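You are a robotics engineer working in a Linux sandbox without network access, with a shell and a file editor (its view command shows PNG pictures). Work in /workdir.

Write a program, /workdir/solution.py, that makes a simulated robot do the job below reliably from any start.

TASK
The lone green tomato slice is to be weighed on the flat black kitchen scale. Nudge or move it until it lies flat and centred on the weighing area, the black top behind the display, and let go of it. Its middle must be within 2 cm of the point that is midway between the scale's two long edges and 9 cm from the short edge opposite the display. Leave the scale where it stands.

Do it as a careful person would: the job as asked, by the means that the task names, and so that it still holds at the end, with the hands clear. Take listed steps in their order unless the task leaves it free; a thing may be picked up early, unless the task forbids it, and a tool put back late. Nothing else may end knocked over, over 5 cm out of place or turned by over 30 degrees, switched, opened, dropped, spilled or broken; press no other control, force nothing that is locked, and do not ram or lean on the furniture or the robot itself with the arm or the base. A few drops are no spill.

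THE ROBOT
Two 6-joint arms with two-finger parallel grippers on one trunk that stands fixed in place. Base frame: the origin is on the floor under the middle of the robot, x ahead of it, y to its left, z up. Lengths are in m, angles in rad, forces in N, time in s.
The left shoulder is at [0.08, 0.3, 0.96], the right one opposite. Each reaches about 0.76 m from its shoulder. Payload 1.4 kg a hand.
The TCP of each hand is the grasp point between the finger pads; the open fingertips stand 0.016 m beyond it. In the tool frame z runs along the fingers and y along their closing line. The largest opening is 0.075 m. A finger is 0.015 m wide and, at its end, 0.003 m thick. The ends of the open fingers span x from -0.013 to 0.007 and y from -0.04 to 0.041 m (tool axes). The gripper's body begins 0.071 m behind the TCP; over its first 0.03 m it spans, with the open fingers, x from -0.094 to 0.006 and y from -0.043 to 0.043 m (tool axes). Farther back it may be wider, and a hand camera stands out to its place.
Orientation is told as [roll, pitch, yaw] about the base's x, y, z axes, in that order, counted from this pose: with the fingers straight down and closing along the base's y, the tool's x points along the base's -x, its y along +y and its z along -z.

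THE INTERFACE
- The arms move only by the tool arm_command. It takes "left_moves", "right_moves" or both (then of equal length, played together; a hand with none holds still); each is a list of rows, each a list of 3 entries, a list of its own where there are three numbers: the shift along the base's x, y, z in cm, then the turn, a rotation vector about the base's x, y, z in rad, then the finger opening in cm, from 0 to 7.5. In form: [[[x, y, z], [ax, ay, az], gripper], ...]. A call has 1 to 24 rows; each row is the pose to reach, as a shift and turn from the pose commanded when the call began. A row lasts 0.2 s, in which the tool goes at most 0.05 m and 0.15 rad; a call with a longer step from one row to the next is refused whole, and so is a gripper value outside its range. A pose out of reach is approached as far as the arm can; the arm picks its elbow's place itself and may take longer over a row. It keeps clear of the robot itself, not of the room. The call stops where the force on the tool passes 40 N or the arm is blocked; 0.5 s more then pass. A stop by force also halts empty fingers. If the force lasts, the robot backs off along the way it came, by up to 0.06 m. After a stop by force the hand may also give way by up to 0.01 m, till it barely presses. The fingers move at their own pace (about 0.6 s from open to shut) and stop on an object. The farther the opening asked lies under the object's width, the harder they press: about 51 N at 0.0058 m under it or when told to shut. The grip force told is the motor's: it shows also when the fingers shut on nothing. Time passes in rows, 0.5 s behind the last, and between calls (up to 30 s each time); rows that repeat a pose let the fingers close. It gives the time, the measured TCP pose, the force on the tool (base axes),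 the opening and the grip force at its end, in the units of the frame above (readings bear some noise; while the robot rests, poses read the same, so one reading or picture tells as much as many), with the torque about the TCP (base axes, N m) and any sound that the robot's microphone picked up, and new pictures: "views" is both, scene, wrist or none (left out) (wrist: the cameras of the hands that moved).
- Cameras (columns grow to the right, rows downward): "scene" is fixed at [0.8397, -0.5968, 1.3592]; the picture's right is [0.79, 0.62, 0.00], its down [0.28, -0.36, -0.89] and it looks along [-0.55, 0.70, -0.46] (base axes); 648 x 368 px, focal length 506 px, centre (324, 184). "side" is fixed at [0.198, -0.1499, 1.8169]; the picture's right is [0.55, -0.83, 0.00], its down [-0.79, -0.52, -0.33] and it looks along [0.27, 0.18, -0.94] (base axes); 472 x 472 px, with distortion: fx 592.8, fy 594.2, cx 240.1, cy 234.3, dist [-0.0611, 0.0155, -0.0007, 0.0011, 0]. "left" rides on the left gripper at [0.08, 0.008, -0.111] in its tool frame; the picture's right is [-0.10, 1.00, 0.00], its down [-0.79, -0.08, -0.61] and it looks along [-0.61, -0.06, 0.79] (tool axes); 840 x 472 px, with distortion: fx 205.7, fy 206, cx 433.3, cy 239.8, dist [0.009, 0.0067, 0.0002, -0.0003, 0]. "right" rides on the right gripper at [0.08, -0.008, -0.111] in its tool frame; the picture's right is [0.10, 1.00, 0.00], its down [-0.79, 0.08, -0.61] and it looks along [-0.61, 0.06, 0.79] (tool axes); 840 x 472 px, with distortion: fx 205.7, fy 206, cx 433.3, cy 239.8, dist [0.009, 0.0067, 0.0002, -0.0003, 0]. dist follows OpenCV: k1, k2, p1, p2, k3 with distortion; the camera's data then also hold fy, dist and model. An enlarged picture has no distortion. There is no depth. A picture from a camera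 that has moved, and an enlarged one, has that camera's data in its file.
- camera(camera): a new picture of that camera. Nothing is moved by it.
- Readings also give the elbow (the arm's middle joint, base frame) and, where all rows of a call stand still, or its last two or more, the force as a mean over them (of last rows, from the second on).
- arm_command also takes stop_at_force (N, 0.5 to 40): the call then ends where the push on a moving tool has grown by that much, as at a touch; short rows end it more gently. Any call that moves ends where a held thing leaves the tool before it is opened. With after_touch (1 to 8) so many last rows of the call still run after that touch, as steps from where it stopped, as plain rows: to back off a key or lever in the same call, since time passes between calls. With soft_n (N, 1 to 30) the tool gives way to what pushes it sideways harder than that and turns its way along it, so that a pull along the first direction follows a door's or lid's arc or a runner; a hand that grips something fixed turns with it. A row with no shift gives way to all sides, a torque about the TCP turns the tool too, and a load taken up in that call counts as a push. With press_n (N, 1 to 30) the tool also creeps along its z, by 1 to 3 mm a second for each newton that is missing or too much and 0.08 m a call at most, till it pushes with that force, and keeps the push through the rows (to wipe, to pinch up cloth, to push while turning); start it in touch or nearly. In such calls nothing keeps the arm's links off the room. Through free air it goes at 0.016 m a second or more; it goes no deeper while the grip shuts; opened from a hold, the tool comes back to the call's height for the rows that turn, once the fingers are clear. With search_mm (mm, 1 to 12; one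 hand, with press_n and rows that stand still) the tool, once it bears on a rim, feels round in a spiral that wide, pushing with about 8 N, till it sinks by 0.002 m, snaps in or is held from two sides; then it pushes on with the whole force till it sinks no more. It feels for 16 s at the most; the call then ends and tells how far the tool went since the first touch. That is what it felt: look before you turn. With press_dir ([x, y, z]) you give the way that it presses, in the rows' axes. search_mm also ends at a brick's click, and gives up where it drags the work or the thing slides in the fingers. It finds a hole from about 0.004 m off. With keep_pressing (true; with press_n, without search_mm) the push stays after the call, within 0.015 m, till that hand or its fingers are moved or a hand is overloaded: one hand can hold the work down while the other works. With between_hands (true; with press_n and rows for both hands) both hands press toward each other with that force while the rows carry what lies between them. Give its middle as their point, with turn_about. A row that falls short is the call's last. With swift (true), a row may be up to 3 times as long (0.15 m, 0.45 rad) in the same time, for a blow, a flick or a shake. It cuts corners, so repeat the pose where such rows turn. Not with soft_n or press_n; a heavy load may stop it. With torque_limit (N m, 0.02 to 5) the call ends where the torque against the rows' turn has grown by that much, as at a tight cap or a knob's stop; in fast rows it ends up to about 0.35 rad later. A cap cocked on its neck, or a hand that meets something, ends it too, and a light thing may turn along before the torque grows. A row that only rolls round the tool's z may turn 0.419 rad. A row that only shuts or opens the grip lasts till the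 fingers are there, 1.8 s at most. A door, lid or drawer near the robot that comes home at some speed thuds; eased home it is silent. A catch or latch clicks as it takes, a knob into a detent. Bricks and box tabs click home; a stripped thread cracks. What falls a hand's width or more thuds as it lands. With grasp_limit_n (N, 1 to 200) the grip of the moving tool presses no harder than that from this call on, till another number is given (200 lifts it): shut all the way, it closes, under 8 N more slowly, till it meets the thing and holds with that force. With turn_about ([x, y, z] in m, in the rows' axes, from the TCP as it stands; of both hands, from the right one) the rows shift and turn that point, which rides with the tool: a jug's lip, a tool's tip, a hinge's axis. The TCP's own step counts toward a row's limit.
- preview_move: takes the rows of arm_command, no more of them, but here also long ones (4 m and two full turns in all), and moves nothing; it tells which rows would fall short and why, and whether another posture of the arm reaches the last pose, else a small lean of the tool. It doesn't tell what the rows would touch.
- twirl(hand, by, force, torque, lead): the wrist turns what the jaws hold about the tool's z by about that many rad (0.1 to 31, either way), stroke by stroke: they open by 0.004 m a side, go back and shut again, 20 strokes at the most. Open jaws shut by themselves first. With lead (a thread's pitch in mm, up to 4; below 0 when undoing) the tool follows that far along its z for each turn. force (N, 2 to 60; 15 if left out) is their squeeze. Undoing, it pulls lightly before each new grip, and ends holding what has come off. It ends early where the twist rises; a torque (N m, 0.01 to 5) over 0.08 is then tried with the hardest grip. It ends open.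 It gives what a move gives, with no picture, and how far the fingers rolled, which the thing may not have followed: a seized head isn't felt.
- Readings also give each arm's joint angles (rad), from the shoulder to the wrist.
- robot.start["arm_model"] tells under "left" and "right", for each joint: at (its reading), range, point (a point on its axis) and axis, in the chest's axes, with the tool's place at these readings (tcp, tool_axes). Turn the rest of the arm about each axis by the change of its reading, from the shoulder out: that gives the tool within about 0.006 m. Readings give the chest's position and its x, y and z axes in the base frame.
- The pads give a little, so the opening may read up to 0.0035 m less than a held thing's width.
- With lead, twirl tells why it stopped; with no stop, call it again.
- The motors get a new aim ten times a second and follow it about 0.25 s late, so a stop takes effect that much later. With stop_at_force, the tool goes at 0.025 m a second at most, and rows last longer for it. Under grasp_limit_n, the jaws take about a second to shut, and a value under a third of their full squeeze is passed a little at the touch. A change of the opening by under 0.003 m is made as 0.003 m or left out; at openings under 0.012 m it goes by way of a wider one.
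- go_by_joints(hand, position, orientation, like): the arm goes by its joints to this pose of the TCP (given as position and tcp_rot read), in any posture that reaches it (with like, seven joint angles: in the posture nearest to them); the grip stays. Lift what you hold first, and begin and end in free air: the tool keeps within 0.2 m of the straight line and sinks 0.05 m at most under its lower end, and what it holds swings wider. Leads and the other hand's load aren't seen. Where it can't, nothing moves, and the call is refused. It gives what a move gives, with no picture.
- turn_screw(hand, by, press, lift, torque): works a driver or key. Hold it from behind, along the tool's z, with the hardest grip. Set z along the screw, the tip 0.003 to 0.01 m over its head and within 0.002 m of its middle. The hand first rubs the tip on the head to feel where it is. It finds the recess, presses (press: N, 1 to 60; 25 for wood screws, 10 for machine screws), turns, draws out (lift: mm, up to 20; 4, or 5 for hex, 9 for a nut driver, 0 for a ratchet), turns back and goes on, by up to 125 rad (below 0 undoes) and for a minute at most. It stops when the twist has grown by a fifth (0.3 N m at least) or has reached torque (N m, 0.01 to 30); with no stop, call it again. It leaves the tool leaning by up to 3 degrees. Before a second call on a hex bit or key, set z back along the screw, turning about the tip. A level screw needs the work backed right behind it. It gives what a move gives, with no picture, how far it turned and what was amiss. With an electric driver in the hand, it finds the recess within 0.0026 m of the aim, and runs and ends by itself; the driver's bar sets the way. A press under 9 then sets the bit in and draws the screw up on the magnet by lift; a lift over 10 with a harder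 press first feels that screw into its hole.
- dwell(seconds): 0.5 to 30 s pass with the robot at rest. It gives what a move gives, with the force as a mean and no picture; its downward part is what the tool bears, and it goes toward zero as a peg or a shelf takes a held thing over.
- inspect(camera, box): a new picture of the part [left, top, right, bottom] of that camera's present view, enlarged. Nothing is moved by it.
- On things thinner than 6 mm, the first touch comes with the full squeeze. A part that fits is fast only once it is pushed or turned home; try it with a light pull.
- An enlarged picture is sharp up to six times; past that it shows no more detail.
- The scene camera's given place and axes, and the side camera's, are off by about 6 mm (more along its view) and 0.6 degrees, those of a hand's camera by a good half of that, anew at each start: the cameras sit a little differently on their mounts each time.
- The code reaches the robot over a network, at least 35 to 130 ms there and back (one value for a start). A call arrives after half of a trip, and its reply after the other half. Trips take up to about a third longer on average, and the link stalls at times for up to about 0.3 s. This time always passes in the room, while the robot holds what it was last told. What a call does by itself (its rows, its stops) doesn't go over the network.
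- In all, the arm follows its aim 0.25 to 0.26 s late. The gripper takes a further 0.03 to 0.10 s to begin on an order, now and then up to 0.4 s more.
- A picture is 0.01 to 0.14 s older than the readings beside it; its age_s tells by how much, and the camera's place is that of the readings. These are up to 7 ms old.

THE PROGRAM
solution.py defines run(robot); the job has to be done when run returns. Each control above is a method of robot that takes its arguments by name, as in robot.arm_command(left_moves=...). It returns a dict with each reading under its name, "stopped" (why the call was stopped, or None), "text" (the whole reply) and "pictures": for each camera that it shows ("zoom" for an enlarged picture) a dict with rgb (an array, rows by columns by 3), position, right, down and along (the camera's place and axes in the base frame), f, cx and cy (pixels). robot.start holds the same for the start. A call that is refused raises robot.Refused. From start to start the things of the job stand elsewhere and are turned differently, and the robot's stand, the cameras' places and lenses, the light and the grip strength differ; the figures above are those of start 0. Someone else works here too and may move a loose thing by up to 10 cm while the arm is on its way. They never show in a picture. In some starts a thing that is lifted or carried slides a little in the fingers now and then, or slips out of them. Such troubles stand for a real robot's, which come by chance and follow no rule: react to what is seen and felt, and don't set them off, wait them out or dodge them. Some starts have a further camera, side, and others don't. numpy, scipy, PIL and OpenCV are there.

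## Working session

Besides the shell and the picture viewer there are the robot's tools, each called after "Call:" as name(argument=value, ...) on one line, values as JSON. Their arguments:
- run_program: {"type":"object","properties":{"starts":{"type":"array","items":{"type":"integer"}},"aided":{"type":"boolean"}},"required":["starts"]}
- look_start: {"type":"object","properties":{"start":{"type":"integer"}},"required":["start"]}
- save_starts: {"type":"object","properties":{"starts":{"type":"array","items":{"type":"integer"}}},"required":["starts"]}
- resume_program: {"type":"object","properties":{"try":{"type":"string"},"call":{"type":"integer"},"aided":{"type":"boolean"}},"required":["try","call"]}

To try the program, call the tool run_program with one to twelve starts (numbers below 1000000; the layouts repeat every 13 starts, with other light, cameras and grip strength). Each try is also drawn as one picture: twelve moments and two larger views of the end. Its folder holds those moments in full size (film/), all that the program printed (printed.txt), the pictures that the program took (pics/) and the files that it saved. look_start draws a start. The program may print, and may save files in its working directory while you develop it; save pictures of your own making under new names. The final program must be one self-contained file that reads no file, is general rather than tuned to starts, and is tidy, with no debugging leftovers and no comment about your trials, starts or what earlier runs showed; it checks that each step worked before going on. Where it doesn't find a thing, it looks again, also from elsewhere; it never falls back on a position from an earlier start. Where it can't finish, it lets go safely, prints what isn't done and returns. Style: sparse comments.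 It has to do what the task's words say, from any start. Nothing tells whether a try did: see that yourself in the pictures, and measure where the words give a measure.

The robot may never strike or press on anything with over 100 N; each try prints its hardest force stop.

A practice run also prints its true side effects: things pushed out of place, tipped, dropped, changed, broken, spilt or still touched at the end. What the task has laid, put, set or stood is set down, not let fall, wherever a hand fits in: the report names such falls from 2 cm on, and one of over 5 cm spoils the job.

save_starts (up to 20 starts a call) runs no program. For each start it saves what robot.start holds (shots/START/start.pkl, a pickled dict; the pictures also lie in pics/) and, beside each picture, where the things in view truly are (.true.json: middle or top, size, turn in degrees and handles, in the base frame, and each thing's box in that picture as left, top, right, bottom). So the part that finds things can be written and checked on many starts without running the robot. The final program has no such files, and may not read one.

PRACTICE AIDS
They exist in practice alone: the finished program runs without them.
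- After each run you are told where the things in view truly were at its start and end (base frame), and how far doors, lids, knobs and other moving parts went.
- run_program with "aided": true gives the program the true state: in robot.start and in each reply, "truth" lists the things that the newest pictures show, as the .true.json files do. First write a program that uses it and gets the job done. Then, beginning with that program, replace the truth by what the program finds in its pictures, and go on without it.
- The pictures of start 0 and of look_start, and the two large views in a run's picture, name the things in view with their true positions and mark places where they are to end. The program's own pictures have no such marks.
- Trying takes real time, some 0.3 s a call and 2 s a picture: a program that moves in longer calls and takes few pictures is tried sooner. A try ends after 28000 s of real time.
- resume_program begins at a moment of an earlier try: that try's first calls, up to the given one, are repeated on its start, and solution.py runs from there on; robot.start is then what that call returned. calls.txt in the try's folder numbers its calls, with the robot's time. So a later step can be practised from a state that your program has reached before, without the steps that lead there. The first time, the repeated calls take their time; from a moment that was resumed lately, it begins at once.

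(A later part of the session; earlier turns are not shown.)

View /workdir/tmp/m1.png

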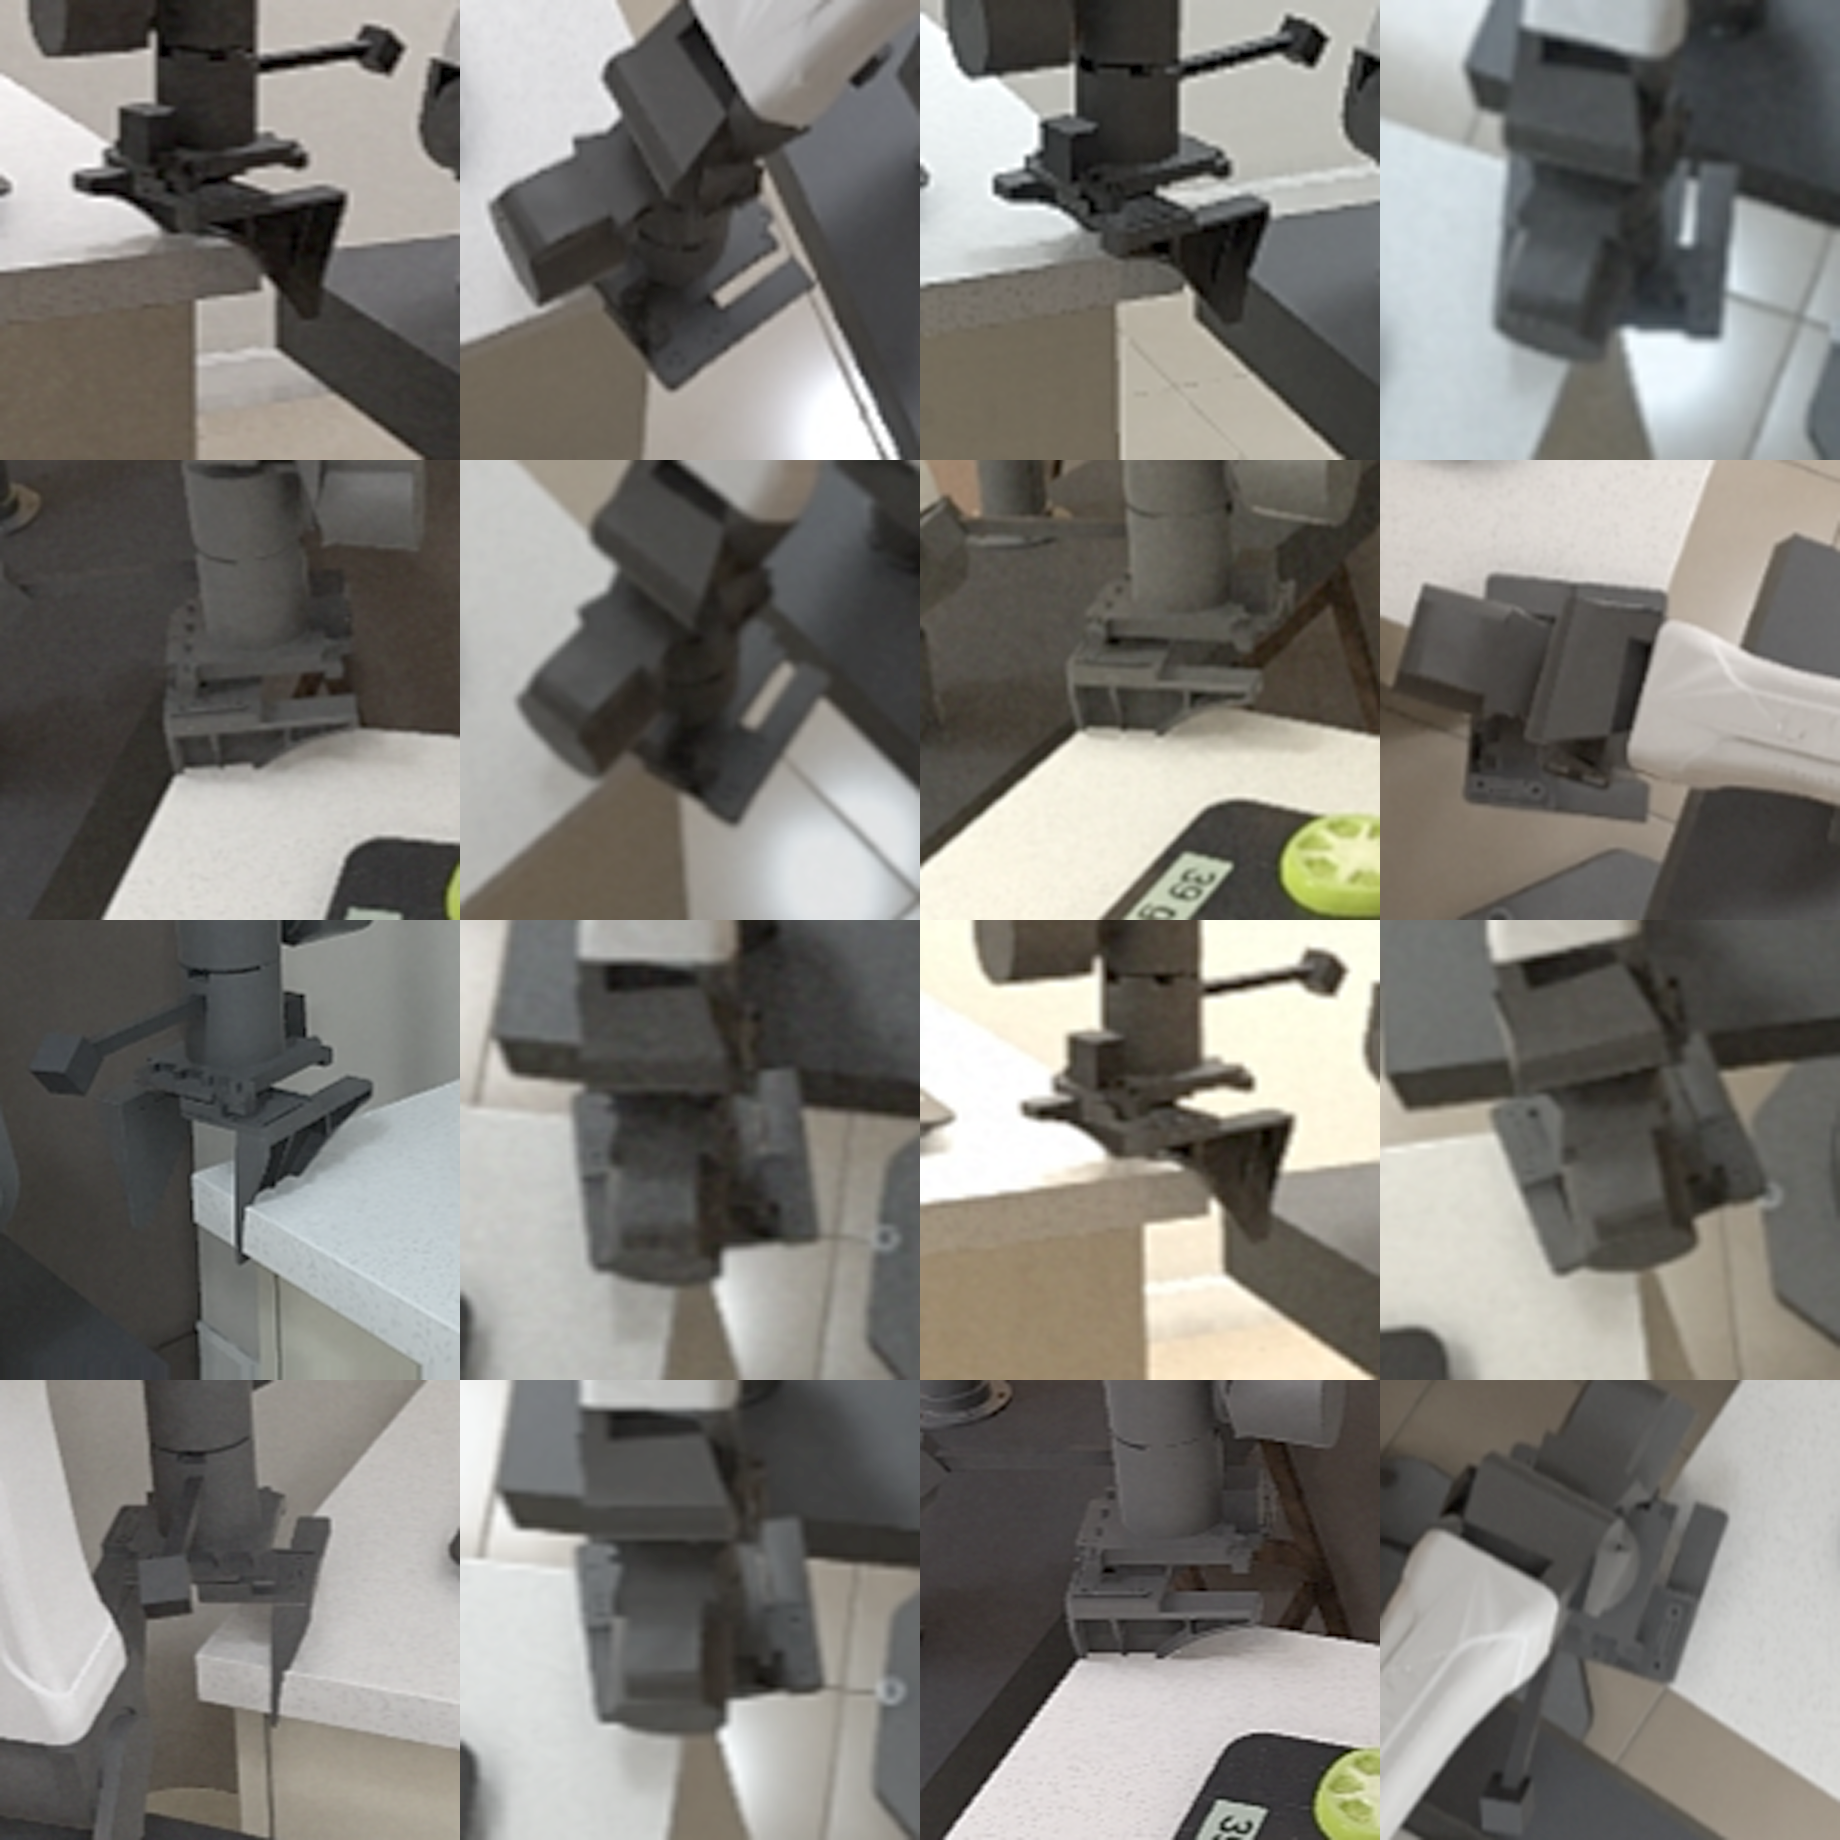

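```bash
cd /workdir; cat > solution.py <<'E'
import numpy as np,pickle,time,os
def run(robot):
    n=int(os.getcwd().split('start')[-1]); k=n//13
    def show(tag,r):
        print(tag,'t',r['t'],[r['right_'+x] for x in('position','tcp_rot','wrist_force','moment','opening','gripper_force')],r['stopped'])
    def cmd(tag,rows,**kw):
        try: r=robot.arm_command(right_moves=rows,**kw); show(tag,r); return r
        except robot.Refused as e: print('refused',e)
    show('start',robot.start)
    Z=[0,0,0]
    if k==0:
        for i in range(4): show('dwell',robot.dwell(seconds=1))
    if k==1:
        for i in range(2): cmd('shut',[[Z,Z,0]])
    if k==2:
        for i in range(2): cmd('soft still',[[Z,Z,7.5]]*5,soft_n=2)
    if k==3:
        for i in range(2): cmd('shut gently',[[Z,Z,0]],grasp_limit_n=30)
    if k==4:
        for i in range(2): cmd('soft up',[[[0,0,0.3*j],Z,7.5] for j in range(1,11)],soft_n=3)
    robot.inspect(camera='right',box=[280,160,580,380])
E
```

```text
(no output)
```

Call:
run_program(starts=[2,15,28,41,54], aided=true)

```text
start 2: the program ran to its end; ended at 7 s after 5 calls; force stops 4, the hardest at 122 N; side effects: sink is still touched; picture: runs/008_start2/film.png
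truly, at the start (base frame, m): green tomato slice middle [0.431, -0.434, 0.933], turned 38.0 degrees; kitchen scale pan top [0.468, -0.481, 0.928], turned -90.0 degrees; kitchen scale tare button middle [0.364, -0.535, 0.929], slid to -0.0 (shut 0.0, open 0.002); kitchen scale middle [0.45, -0.481, 0.919], turned -90.0 degrees
truly, at the end (base frame, m): green tomato slice middle [0.431, -0.434, 0.933], turned 38.0 degrees; kitchen scale pan top [0.468, -0.481, 0.928], turned -90.0 degrees; kitchen scale tare button middle [0.364, -0.535, 0.929], slid to -0.0 (shut 0.0, open 0.002); kitchen scale middle [0.45, -0.481, 0.919], turned -90.0 degrees
truly, parts that move: kitchen scale tare button slides from 0 (shut) to 2 (open) mm: -0 at the start, -0 to -0 on the way, -0 at the end
start t 0.0 [[0.2239, -0.2944, 0.8863], [0.012, -0.016, 0.295], [13.8, 2.3, -6.3], [0.4, -0.08, -0.16], 0.0747, 0.2] None
dwell t 1.9 [[0.2229, -0.2945, 0.8844], [0.012, -0.005, 0.293], [3.4, 0.7, -0.2], [-0.03, 1.39, 0.25], 0.0747, 0.1] stopped (right hand): the force on the tool passed its limit at 122 N (the readings are from after the stop); the commanded pose is now the measured one
dwell t 3.5 [[0.2231, -0.2946, 0.8843], [0.013, -0.007, 0.295], [-4.2, -1.3, -0.9], [-0.94, 6.08, 0.26], 0.0747, 0.0] stopped (right hand): the force on the tool passed its limit at 119 N (the readings are from after the stop); the commanded pose is now the measured one
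dwell t 5.0 [[0.223, -0.2947, 0.8844], [0.013, -0.007, 0.295], [-4.0, -1.7, 0.4], [-0.92, 5.52, 0.37], 0.0747, 0.0] stopped (right hand): the force on the tool passed its limit at 116 N (the readings are from after the stop); the commanded pose is now the measured one
dwell t 6.3 [[0.2229, -0.2948, 0.8843], [0.011, -0.007, 0.297], [15.5, -2.0, -0.6], [-0.9, 8.45, 0.05], 0.075, 0.8] stopped (right hand): the force on the tool passed its limit at 115 N (the readings are from after the stop); the commanded pose is now the measured one

start 15: the program ran to its end; ended at 4 s after 3 calls; force stops 2, the hardest at 122 N; side effects: sink is still touched; picture: runs/008_start15/film.png
truly, at the start (base frame, m): green tomato slice middle [0.431, -0.434, 0.933], turned 38.0 degrees; kitchen scale pan top [0.468, -0.481, 0.928], turned -90.0 degrees; kitchen scale tare button middle [0.364, -0.535, 0.929], slid to -0.0 (shut 0.0, open 0.002); kitchen scale middle [0.45, -0.481, 0.919], turned -90.0 degrees
truly, at the end (base frame, m): green tomato slice middle [0.431, -0.434, 0.933], turned 38.0 degrees; kitchen scale pan top [0.468, -0.481, 0.928], turned -90.0 degrees; kitchen scale tare button middle [0.364, -0.535, 0.929], slid to -0.0 (shut 0.0, open 0.002); kitchen scale middle [0.45, -0.481, 0.919], turned -90.0 degrees
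truly, parts that move: kitchen scale tare button slides from 0 (shut) to 2 (open) mm: -0 at the start, -0 to -0 on the way, -0 at the end
start t 0.0 [[0.2235, -0.294, 0.8862], [0.009, -0.014, 0.297], [0.1, -5.6, 0.8], [1.81, -1.2, -0.05], 0.0751, 0.7] None
shut t 1.2 [[0.2255, -0.3015, 0.8842], [0.012, -0.009, 0.298], [-15.3, 13.1, -0.9], [-1.99, -2.58, 0.21], 0.0618, 0.1] stopped in row 1 (right hand): the force on the tool passed its limit at 122 N (the readings are from after the stop); the commanded pose is now the measured one
shut t 1.8 [[0.2228, -0.2951, 0.8845], [0.012, -0.007, 0.295], [10.6, 1.9, -2.1], [-0.74, 4.04, 0.18], 0.0751, 0.1] stopped in row 1 (right hand): the force on the tool passed its limit at 121 N (the readings are from after the stop); the commanded pose is now the measured one

start 28: the program ran to its end; ended at 11 s after 3 calls; force stops 2, the hardest at 120 N; side effects: sink is still touched; picture: runs/008_start28/film.png
truly, at the start (base frame, m): green tomato slice middle [0.431, -0.434, 0.933], turned 38.0 degrees; kitchen scale pan top [0.468, -0.481, 0.928], turned -90.0 degrees; kitchen scale tare button middle [0.364, -0.535, 0.929], slid to -0.0 (shut 0.0, open 0.002); kitchen scale middle [0.45, -0.481, 0.919], turned -90.0 degrees
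truly, at the end (base frame, m): green tomato slice middle [0.431, -0.434, 0.933], turned 38.0 degrees; kitchen scale pan top [0.468, -0.481, 0.928], turned -90.0 degrees; kitchen scale tare button middle [0.364, -0.535, 0.929], slid to -0.0 (shut 0.0, open 0.002); kitchen scale middle [0.45, -0.481, 0.919], turned -90.0 degrees
truly, parts that move: kitchen scale tare button slides from 0 (shut) to 2 (open) mm: -0 at the start, -0 to -0 on the way, -0 at the end
start t 0.0 [[0.2233, -0.2939, 0.8864], [0.011, -0.014, 0.299], [-12.6, -6.8, 2.9], [2.02, -1.27, -0.02], 0.075, 0.0] None
soft still t 1.7 [[0.2228, -0.2944, 0.8844], [0.012, -0.007, 0.297], [29.7, 4.2, -6.8], [-1.81, 12.33, 0.03], 0.075, 0.1] stopped in row 1 (right hand): the force on the tool passed its limit at 120 N (the readings are from after the stop); the commanded pose is now the measured one
soft still t 5.8 [[0.2228, -0.2947, 0.8844], [0.012, -0.007, 0.298], [-11.0, -3.8, 1.6], [0.71, -1.9, 0.33], 0.0749, 0.1] stopped in row 1 (right hand): the force on the tool passed its limit at 119 N (the readings are from after the stop); the commanded pose is now the measured one

start 41: the program ran to its end; ended at 5 s after 3 calls; force stops 2, the hardest at 116 N; side effects: sink is still touched; picture: runs/008_start41/film.png
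truly, at the start (base frame, m): green tomato slice middle [0.431, -0.434, 0.933], turned 38.0 degrees; kitchen scale pan top [0.468, -0.481, 0.928], turned -90.0 degrees; kitchen scale tare button middle [0.364, -0.535, 0.929], slid to -0.0 (shut 0.0, open 0.002); kitchen scale middle [0.45, -0.481, 0.919], turned -90.0 degrees
truly, at the end (base frame, m): green tomato slice middle [0.431, -0.434, 0.933], turned 38.0 degrees; kitchen scale pan top [0.468, -0.481, 0.928], turned -90.0 degrees; kitchen scale tare button middle [0.364, -0.535, 0.929], slid to -0.0 (shut 0.0, open 0.002); kitchen scale middle [0.45, -0.481, 0.919], turned -90.0 degrees
truly, parts that move: kitchen scale tare button slides from 0 (shut) to 2 (open) mm: -0 at the start, -0 to -0 on the way, -0 at the end
start t 0.0 [[0.2237, -0.2944, 0.8862], [0.014, -0.012, 0.295], [-2.2, -0.8, -1.6], [0.3, -1.53, 0.04], 0.0749, 0.2] None
shut gently t 2.8 [[0.2226, -0.2945, 0.8843], [0.012, -0.007, 0.293], [16.7, 4.6, -2.8], [-3.06, 13.24, 0.3], 0.0747, 0.0] stopped in row 1 (right hand): the force on the tool passed its limit at 116 N (the readings are from after the stop); the commanded pose is now the measured one
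shut gently t 3.9 [[0.2228, -0.2947, 0.8843], [0.012, -0.007, 0.293], [-0.2, 0.4, 1.0], [-0.92, 4.23, 0.28], 0.0747, 0.0] stopped in row 1 (right hand): the force on the tool passed its limit at 108 N (the readings are from after the stop); the commanded pose is now the measured one

start 54: the program ran to its end; ended at 8 s after 3 calls; force stops 2, the hardest at 124 N; side effects: sink is still touched; picture: runs/008_start54/film.png
truly, at the start (base frame, m): green tomato slice middle [0.431, -0.434, 0.933], turned 38.0 degrees; kitchen scale pan top [0.468, -0.481, 0.928], turned -90.0 degrees; kitchen scale tare button middle [0.364, -0.535, 0.929], slid to -0.0 (shut 0.0, open 0.002); kitchen scale middle [0.45, -0.481, 0.919], turned -90.0 degrees
truly, at the end (base frame, m): green tomato slice middle [0.431, -0.434, 0.933], turned 38.0 degrees; kitchen scale pan top [0.468, -0.481, 0.928], turned -90.0 degrees; kitchen scale tare button middle [0.364, -0.535, 0.929], slid to -0.0 (shut 0.0, open 0.002); kitchen scale middle [0.45, -0.481, 0.919], turned -90.0 degrees
truly, parts that move: kitchen scale tare button slides from 0 (shut) to 2 (open) mm: -0 at the start, -0 to -0 on the way, -0 at the end
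start t 0.0 [[0.2233, -0.2942, 0.8863], [0.014, -0.011, 0.293], [5.1, 1.8, -2.6], [-0.01, 0.24, -0.07], 0.075, 0.1] None
soft up t 3.6 [[0.2227, -0.2947, 0.8844], [0.012, -0.007, 0.293], [-10.6, -2.1, 1.4], [-0.55, 3.38, 0.34], 0.0748, 0.1] stopped in row 1 (right hand): the force on the tool passed its limit at 124 N (the readings are from after the stop); the commanded pose is now the measured one
soft up t 6.9 [[0.2224, -0.295, 0.8844], [0.01, -0.007, 0.297], [32.1, 5.5, -2.7], [-0.68, 5.67, 0.06], 0.075, 0.1] stopped in row 1 (right hand): the force on the tool passed its limit at 124 N (the readings are from after the stop); the commanded pose is now the measured one
```

```bash
cd /workdir; cat > solution.py <<'E'
import numpy as np,pickle,time,os
def run(robot):
    n=int(os.getcwd().split('start')[-1]); k=n//13
    def show(tag,r):
        print(tag,'t',r['t'],[r['right_'+x] for x in('position','tcp_rot','wrist_force','opening')],(r['stopped'] or '')[:85])
    def cmd(tag,rows,**kw):
        try: r=robot.arm_command(right_moves=rows,**kw); show(tag,r); return r
        except robot.Refused as e: print('refused',e)
    Z=[0,0,0]
    if k==0:
        r=robot.arm_command(left_moves=[[[0,0,1],Z,7.5]]); show('left only',r); print(r['left_position'])
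        print(robot.preview_move(left_moves=[[[18.2,-74.7,6],Z,7.5]])['text'])
    for i in range(6):
        if k==1: r=cmd('shut',[[Z,Z,0]])
        elif k==2: r=cmd('back',[[[-1.5,0,0],Z,7.5]])
        elif k==3: r=cmd('side',[[[-0.7,1.5,0],Z,3]])
        elif k==4: r=cmd('up',[[[-0.7,0,1.5],Z,7.5]])
        else: break
        if not r['stopped']: break
E
```

```text
(no output)
```

Call:
run_program(starts=[2,15,28,41,54], aided=true)

```text
start 2: the program ran to its end; ended at 3 s after 2 calls; force stops 1, the hardest at 122 N; side effects: sink is still touched; picture: runs/009_start2/film.png
truly, at the start (base frame, m): green tomato slice middle [0.431, -0.434, 0.933], turned 38.0 degrees; kitchen scale pan top [0.468, -0.481, 0.928], turned -90.0 degrees; kitchen scale tare button middle [0.364, -0.535, 0.929], slid to -0.0 (shut 0.0, open 0.002); kitchen scale middle [0.45, -0.481, 0.919], turned -90.0 degrees
truly, at the end (base frame, m): green tomato slice middle [0.431, -0.434, 0.933], turned 38.0 degrees; kitchen scale pan top [0.468, -0.481, 0.928], turned -90.0 degrees; kitchen scale tare button middle [0.364, -0.535, 0.929], slid to -0.0 (shut 0.0, open 0.002); kitchen scale middle [0.45, -0.481, 0.919], turned -90.0 degrees
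truly, parts that move: kitchen scale tare button slides from 0 (shut) to 2 (open) mm: -0 at the start, -0 to -0 on the way, -0 at the end
left only t 1.9 [[0.2227, -0.2944, 0.8846], [0.012, -0.005, 0.293], [2.9, 1.2, -0.2], 0.0747] stopped in row 1 (right hand): the force on the tool passed its limit at 122 N (the r
[0.2499, 0.314, 0.8833]
left hand would fall short: row 1 (row 1: the arm would meet the robot's body; short by 0.768 m and 0.0 rad; no clear posture reaches the last pose from here)

start 15: the program ran to its end; ended at 7 s after 6 calls; force stops 6, the hardest at 122 N; side effects: sink is still touched; picture: runs/009_start15/film.png
truly, at the start (base frame, m): green tomato slice middle [0.431, -0.434, 0.933], turned 38.0 degrees; kitchen scale pan top [0.468, -0.481, 0.928], turned -90.0 degrees; kitchen scale tare button middle [0.364, -0.535, 0.929], slid to -0.0 (shut 0.0, open 0.002); kitchen scale middle [0.45, -0.481, 0.919], turned -90.0 degrees
truly, at the end (base frame, m): green tomato slice middle [0.431, -0.434, 0.933], turned 38.0 degrees; kitchen scale pan top [0.468, -0.481, 0.928], turned -90.0 degrees; kitchen scale tare button middle [0.364, -0.535, 0.929], slid to -0.0 (shut 0.0, open 0.002); kitchen scale middle [0.45, -0.481, 0.919], turned -90.0 degrees
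truly, parts that move: kitchen scale tare button slides from 0 (shut) to 2 (open) mm: -0 at the start, -0 to -0 on the way, -0 at the end
shut t 1.2 [[0.2255, -0.3015, 0.8842], [0.012, -0.009, 0.298], [-15.3, 13.1, -0.9], 0.0618] stopped in row 1 (right hand): the force on the tool passed its limit at 122 N (the r
shut t 1.8 [[0.2228, -0.2951, 0.8845], [0.012, -0.007, 0.295], [10.6, 1.9, -2.1], 0.0751] stopped in row 1 (right hand): the force on the tool passed its limit at 121 N (the r
shut t 3.1 [[0.2226, -0.2947, 0.8846], [0.012, -0.005, 0.297], [20.4, 4.9, -4.6], 0.0748] stopped in row 1 (right hand): the force on the tool passed its limit at 116 N (the r
shut t 5.6 [[0.2229, -0.2969, 0.8845], [0.012, -0.007, 0.293], [8.6, 6.8, -1.0], 0.0739] stopped in row 1 (right hand): the force on the tool passed its limit at 117 N (the r
shut t 6.7 [[0.2233, -0.2972, 0.8844], [0.012, -0.007, 0.301], [16.4, 16.9, -7.3], 0.0722] stopped in row 1 (right hand): the force on the tool passed its limit at 119 N (the r
shut t 7.4 [[0.223, -0.2982, 0.884], [0.012, -0.007, 0.295], [19.6, 18.7, -3.8], 0.0722] stopped in row 1 (right hand): the force on the tool passed its limit at 119 N (the r

start 28: the program ran to its end; ended at 16 s after 6 calls; force stops 6, the hardest at 120 N; side effects: sink is still touched; picture: runs/009_start28/film.png
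truly, at the start (base frame, m): green tomato slice middle [0.431, -0.434, 0.933], turned 38.0 degrees; kitchen scale pan top [0.468, -0.481, 0.928], turned -90.0 degrees; kitchen scale tare button middle [0.364, -0.535, 0.929], slid to -0.0 (shut 0.0, open 0.002); kitchen scale middle [0.45, -0.481, 0.919], turned -90.0 degrees
truly, at the end (base frame, m): green tomato slice middle [0.431, -0.434, 0.933], turned 38.0 degrees; kitchen scale pan top [0.468, -0.481, 0.928], turned -90.0 degrees; kitchen scale tare button middle [0.364, -0.535, 0.929], slid to -0.0 (shut 0.0, open 0.002); kitchen scale middle [0.45, -0.481, 0.919], turned -90.0 degrees
truly, parts that move: kitchen scale tare button slides from 0 (shut) to 2 (open) mm: -0 at the start, -0 to -0 on the way, -0 at the end
back t 1.8 [[0.2228, -0.2945, 0.8844], [0.012, -0.007, 0.297], [3.1, -2.4, -0.1], 0.075] stopped in row 1 (right hand): the force on the tool passed its limit at 120 N (the r
back t 3.2 [[0.2226, -0.2946, 0.8845], [0.012, -0.005, 0.296], [1.6, 1.2, 0.5], 0.0749] stopped in row 1 (right hand): the force on the tool passed its limit at 116 N (the r
back t 5.2 [[0.223, -0.2946, 0.8844], [0.012, -0.009, 0.298], [-9.4, -3.7, 0.5], 0.075] stopped in row 1 (right hand): the force on the tool passed its limit at 106 N (the r
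back t 7.0 [[0.2228, -0.2948, 0.8845], [0.012, -0.007, 0.298], [-9.9, -0.8, 0.8], 0.0749] stopped in row 1 (right hand): the force on the tool passed its limit at 114 N (the r
back t 12.5 [[0.2228, -0.2952, 0.8844], [0.01, -0.007, 0.302], [-66.7, -21.1, 14.6], 0.075] stopped in row 1 (right hand): the force on the tool passed its limit at 118 N (the r
back t 15.4 [[0.2231, -0.2954, 0.8843], [0.01, -0.007, 0.304], [-45.1, -17.2, 10.6], 0.075] stopped in row 1 (right hand): the force on the tool passed its limit at 114 N (the r

start 41: the program ran to its end; ended at 7 s after 6 calls; force stops 6, the hardest at 124 N; side effects: sink is still touched; picture: runs/009_start41/film.png
truly, at the start (base frame, m): green tomato slice middle [0.431, -0.434, 0.933], turned 38.0 degrees; kitchen scale pan top [0.468, -0.481, 0.928], turned -90.0 degrees; kitchen scale tare button middle [0.364, -0.535, 0.929], slid to -0.0 (shut 0.0, open 0.002); kitchen scale middle [0.45, -0.481, 0.919], turned -90.0 degrees
truly, at the end (base frame, m): green tomato slice middle [0.431, -0.434, 0.933], turned 38.0 degrees; kitchen scale pan top [0.468, -0.481, 0.928], turned -90.0 degrees; kitchen scale tare button middle [0.364, -0.535, 0.929], slid to -0.0 (shut 0.0, open 0.002); kitchen scale middle [0.45, -0.481, 0.919], turned -90.0 degrees
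truly, parts that move: kitchen scale tare button slides from 0 (shut) to 2 (open) mm: -0 at the start, -0 to -0 on the way, -0 at the end
side t 2.2 [[0.2234, -0.2972, 0.884], [0.012, -0.007, 0.291], [22.5, 21.9, -6.0], 0.0738] stopped in row 1 (right hand): the force on the tool passed its limit at 121 N (the r
side t 2.8 [[0.223, -0.2958, 0.8845], [0.012, -0.007, 0.288], [4.0, 0.9, -1.3], 0.0749] stopped in row 1 (right hand): the force on the tool passed its limit at 120 N (the r
side t 3.4 [[0.2229, -0.2948, 0.8844], [0.012, -0.007, 0.293], [31.8, 9.2, -6.7], 0.0747] stopped in row 1 (right hand): the force on the tool passed its limit at 123 N (the r
side t 5.0 [[0.2227, -0.2948, 0.8844], [0.012, -0.007, 0.295], [-14.0, -4.7, 3.7], 0.0749] stopped in row 1 (right hand): the force on the tool passed its limit at 124 N (the r
side t 6.0 [[0.2228, -0.2948, 0.8844], [0.01, -0.007, 0.295], [12.8, 0.1, -2.0], 0.075] stopped in row 1 (right hand): the force on the tool passed its limit at 112 N (the r
side t 6.9 [[0.2229, -0.2949, 0.8844], [0.01, -0.009, 0.295], [6.3, 0.2, -5.0], 0.075] stopped in row 1 (right hand): the force on the tool passed its limit at 117 N (the r

start 54: the program ran to its end; ended at 17 s after 6 calls; force stops 6, the hardest at 124 N; side effects: sink is still touched; picture: runs/009_start54/film.png
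truly, at the start (base frame, m): green tomato slice middle [0.431, -0.434, 0.933], turned 38.0 degrees; kitchen scale pan top [0.468, -0.481, 0.928], turned -90.0 degrees; kitchen scale tare button middle [0.364, -0.535, 0.929], slid to -0.0 (shut 0.0, open 0.002); kitchen scale middle [0.45, -0.481, 0.919], turned -90.0 degrees
truly, at the end (base frame, m): green tomato slice middle [0.431, -0.434, 0.933], turned 38.0 degrees; kitchen scale pan top [0.468, -0.481, 0.928], turned -90.0 degrees; kitchen scale tare button middle [0.364, -0.535, 0.929], slid to -0.0 (shut 0.0, open 0.002); kitchen scale middle [0.45, -0.481, 0.919], turned -90.0 degrees
truly, parts that move: kitchen scale tare button slides from 0 (shut) to 2 (open) mm: -0 at the start, -0 to -0 on the way, -0 at the end
up t 3.6 [[0.2227, -0.2947, 0.8844], [0.012, -0.007, 0.293], [-10.6, -2.1, 1.4], 0.0748] stopped in row 1 (right hand): the force on the tool passed its limit at 124 N (the r
up t 5.6 [[0.2227, -0.2949, 0.8844], [0.012, -0.007, 0.295], [-6.7, -2.5, 0.5], 0.075] stopped in row 1 (right hand): the force on the tool passed its limit at 124 N (the r
up t 7.5 [[0.2224, -0.295, 0.8844], [0.01, -0.007, 0.297], [-15.9, -7.5, 2.2], 0.075] stopped in row 1 (right hand): the force on the tool passed its limit at 117 N (the r
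up t 10.0 [[0.2224, -0.2952, 0.8844], [0.012, -0.007, 0.299], [-208.9, -97.5, 59.7], 0.075] stopped in row 1 (right hand): the force on the tool passed its limit at 118 N (the r
up t 13.0 [[0.2226, -0.2954, 0.8844], [0.011, -0.009, 0.301], [33.5, 9.1, -8.4], 0.075] stopped in row 1 (right hand): the force on the tool passed its limit at 120 N (the r
up t 15.8 [[0.2223, -0.2956, 0.8844], [0.011, -0.007, 0.302], [-40.6, -13.2, 7.2], 0.075] stopped in row 1 (right hand): the force on the tool passed its limit at 119 N (the r
```

```bash
cd /workdir; cat > dev.py <<'E'
import pickle,numpy as np,cv2,glob
def pics(run,tag=None):
    log=pickle.load(open(f'runs/{run}/log.pkl','rb'));out=[]
    for t,r in log:
        if t in('start','move') or 'pictures' not in r: continue
        if tag is None or t==tag: out.append((t,list(r['pictures'].values())[0],r))
    return out
def grid(ims,n,out,scale=1):
    ims=[cv2.resize(i,None,fx=scale,fy=scale,interpolation=cv2.INTER_AREA) if scale!=1 else i for i in ims]
    H=max(i.shape[0] for i in ims);W=max(i.shape[1] for i in ims)
    M=np.zeros((H*((len(ims)+n-1)//n),W*n,3),np.uint8)
    for k,im in enumerate(ims): M[k//n*H:k//n*H+im.shape[0],k%n*W:k%n*W+im.shape[1]]=im
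    cv2.imwrite(out,M[:,:,::-1])
E
python3 - <<'E'
from dev import *
S=[0,1,3,4,5,6,7,9,10,11,12]
grid([pics(f'007_start{i}','far')[0][1]['rgb'][:300,170:700] for i in S],3,'tmp/m1.png')
grid([pics(f'007_start{i}','near')[1][1]['rgb'][:300,170:700] for i in S],3,'tmp/m2.png')
for t,p,r in pics('007_start0'): print(t,p['rgb'].shape,p['f'],p['cx'],p['cy'])
E
```

```text
far (472, 840, 3) 205.7 433.3 239.8
far_zoom (475, 840, 3) 416.3 446.1 474.1
fingers (475, 840, 3) 1081.7 437.0 314.8
over (472, 840, 3) 205.7 433.3 239.8
over_zoom (475, 840, 3) 416.3 426.2 474.1
near (472, 840, 3) 205.7 433.3 239.8
near_zoom (475, 840, 3) 654.5 430.1 441.9
near (472, 840, 3) 205.7 433.3 239.8
near_zoom (475, 840, 3) 654.5 430.1 441.9
scene (368, 648, 3) 505.5 324.0 184.0
```

View /workdir/tmp/m1.png

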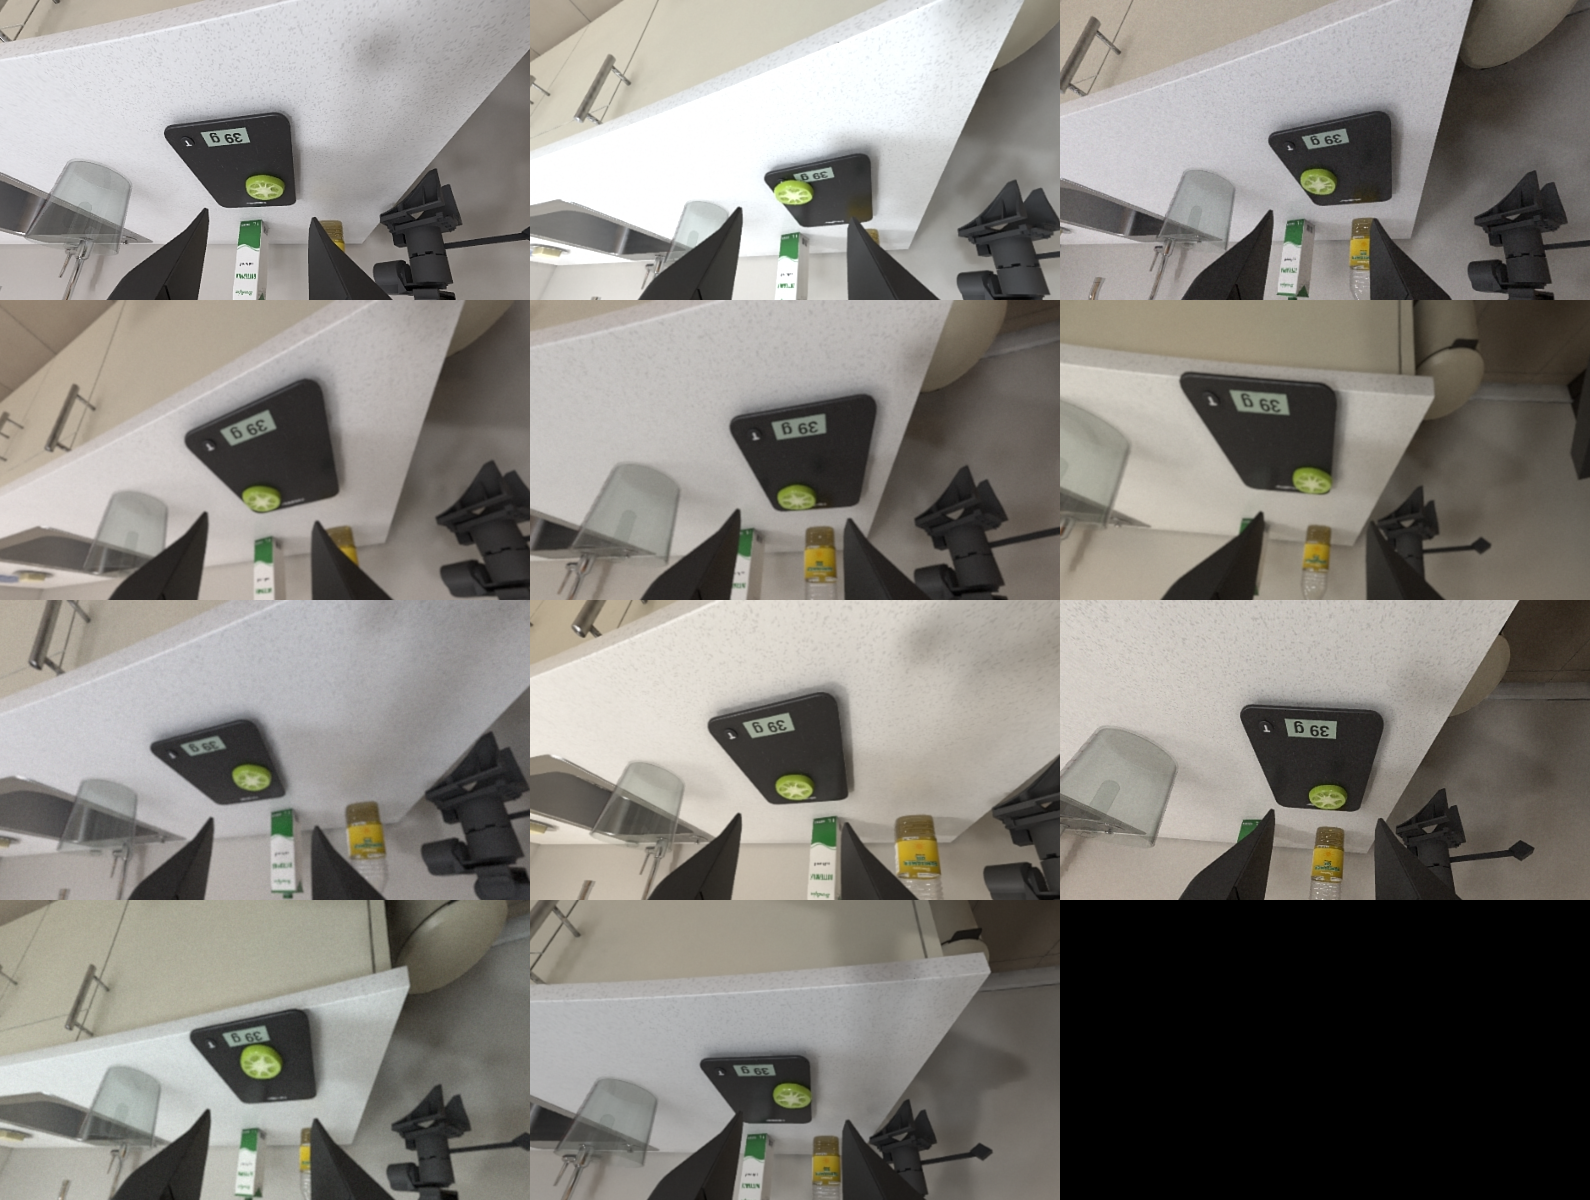

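View /workdir/tmp/m2.png

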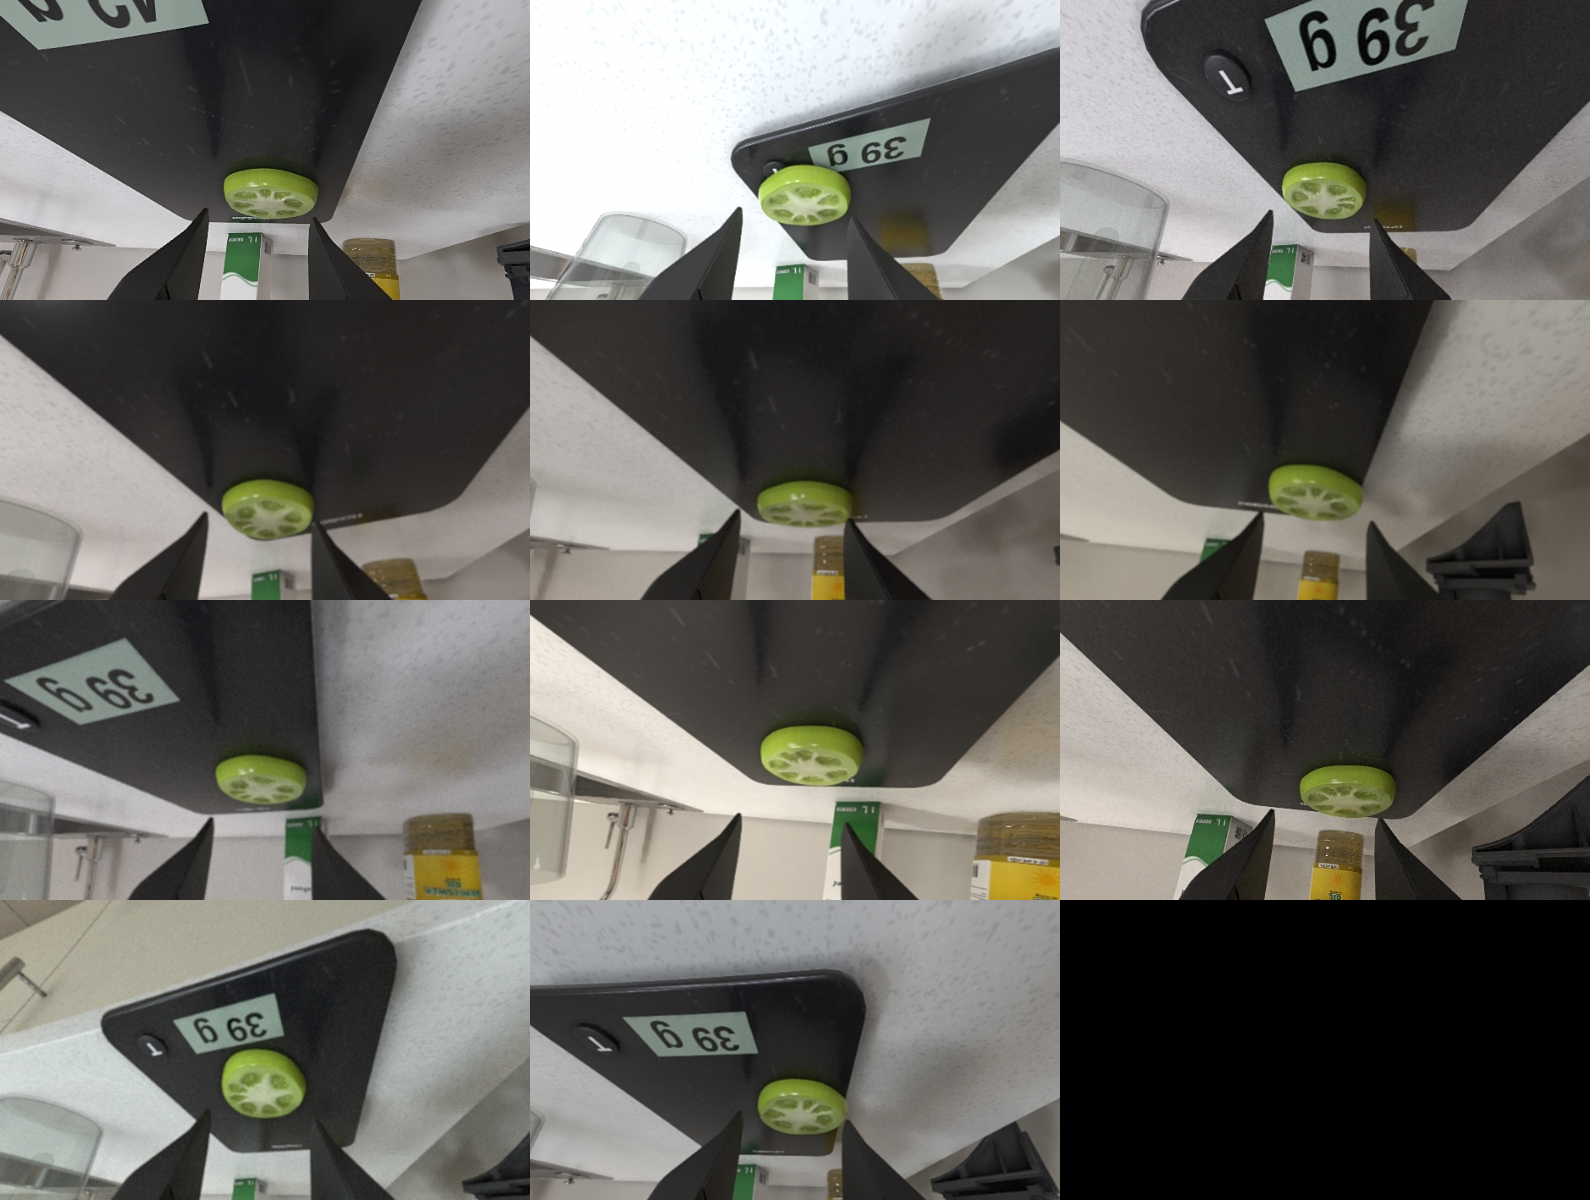

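```bash
cd /workdir; python3 - <<'E'
from dev import *
g=lambda a:(255*(a/255.)**0.6).astype(np.uint8)
grid([g(pics('007_start1','near_zoom')[1][1]['rgb']),g(pics('007_start12','near_zoom')[0][1]['rgb']),g(pics('007_start11','over_zoom')[0][1]['rgb']),g(pics('007_start3','over_zoom')[0][1]['rgb']),g(pics('007_start0','fingers')[0][1]['rgb']),g(pics('007_start1','fingers')[0][1]['rgb'])],2,'tmp/m1.png')
E
```

```text
(no output)
```

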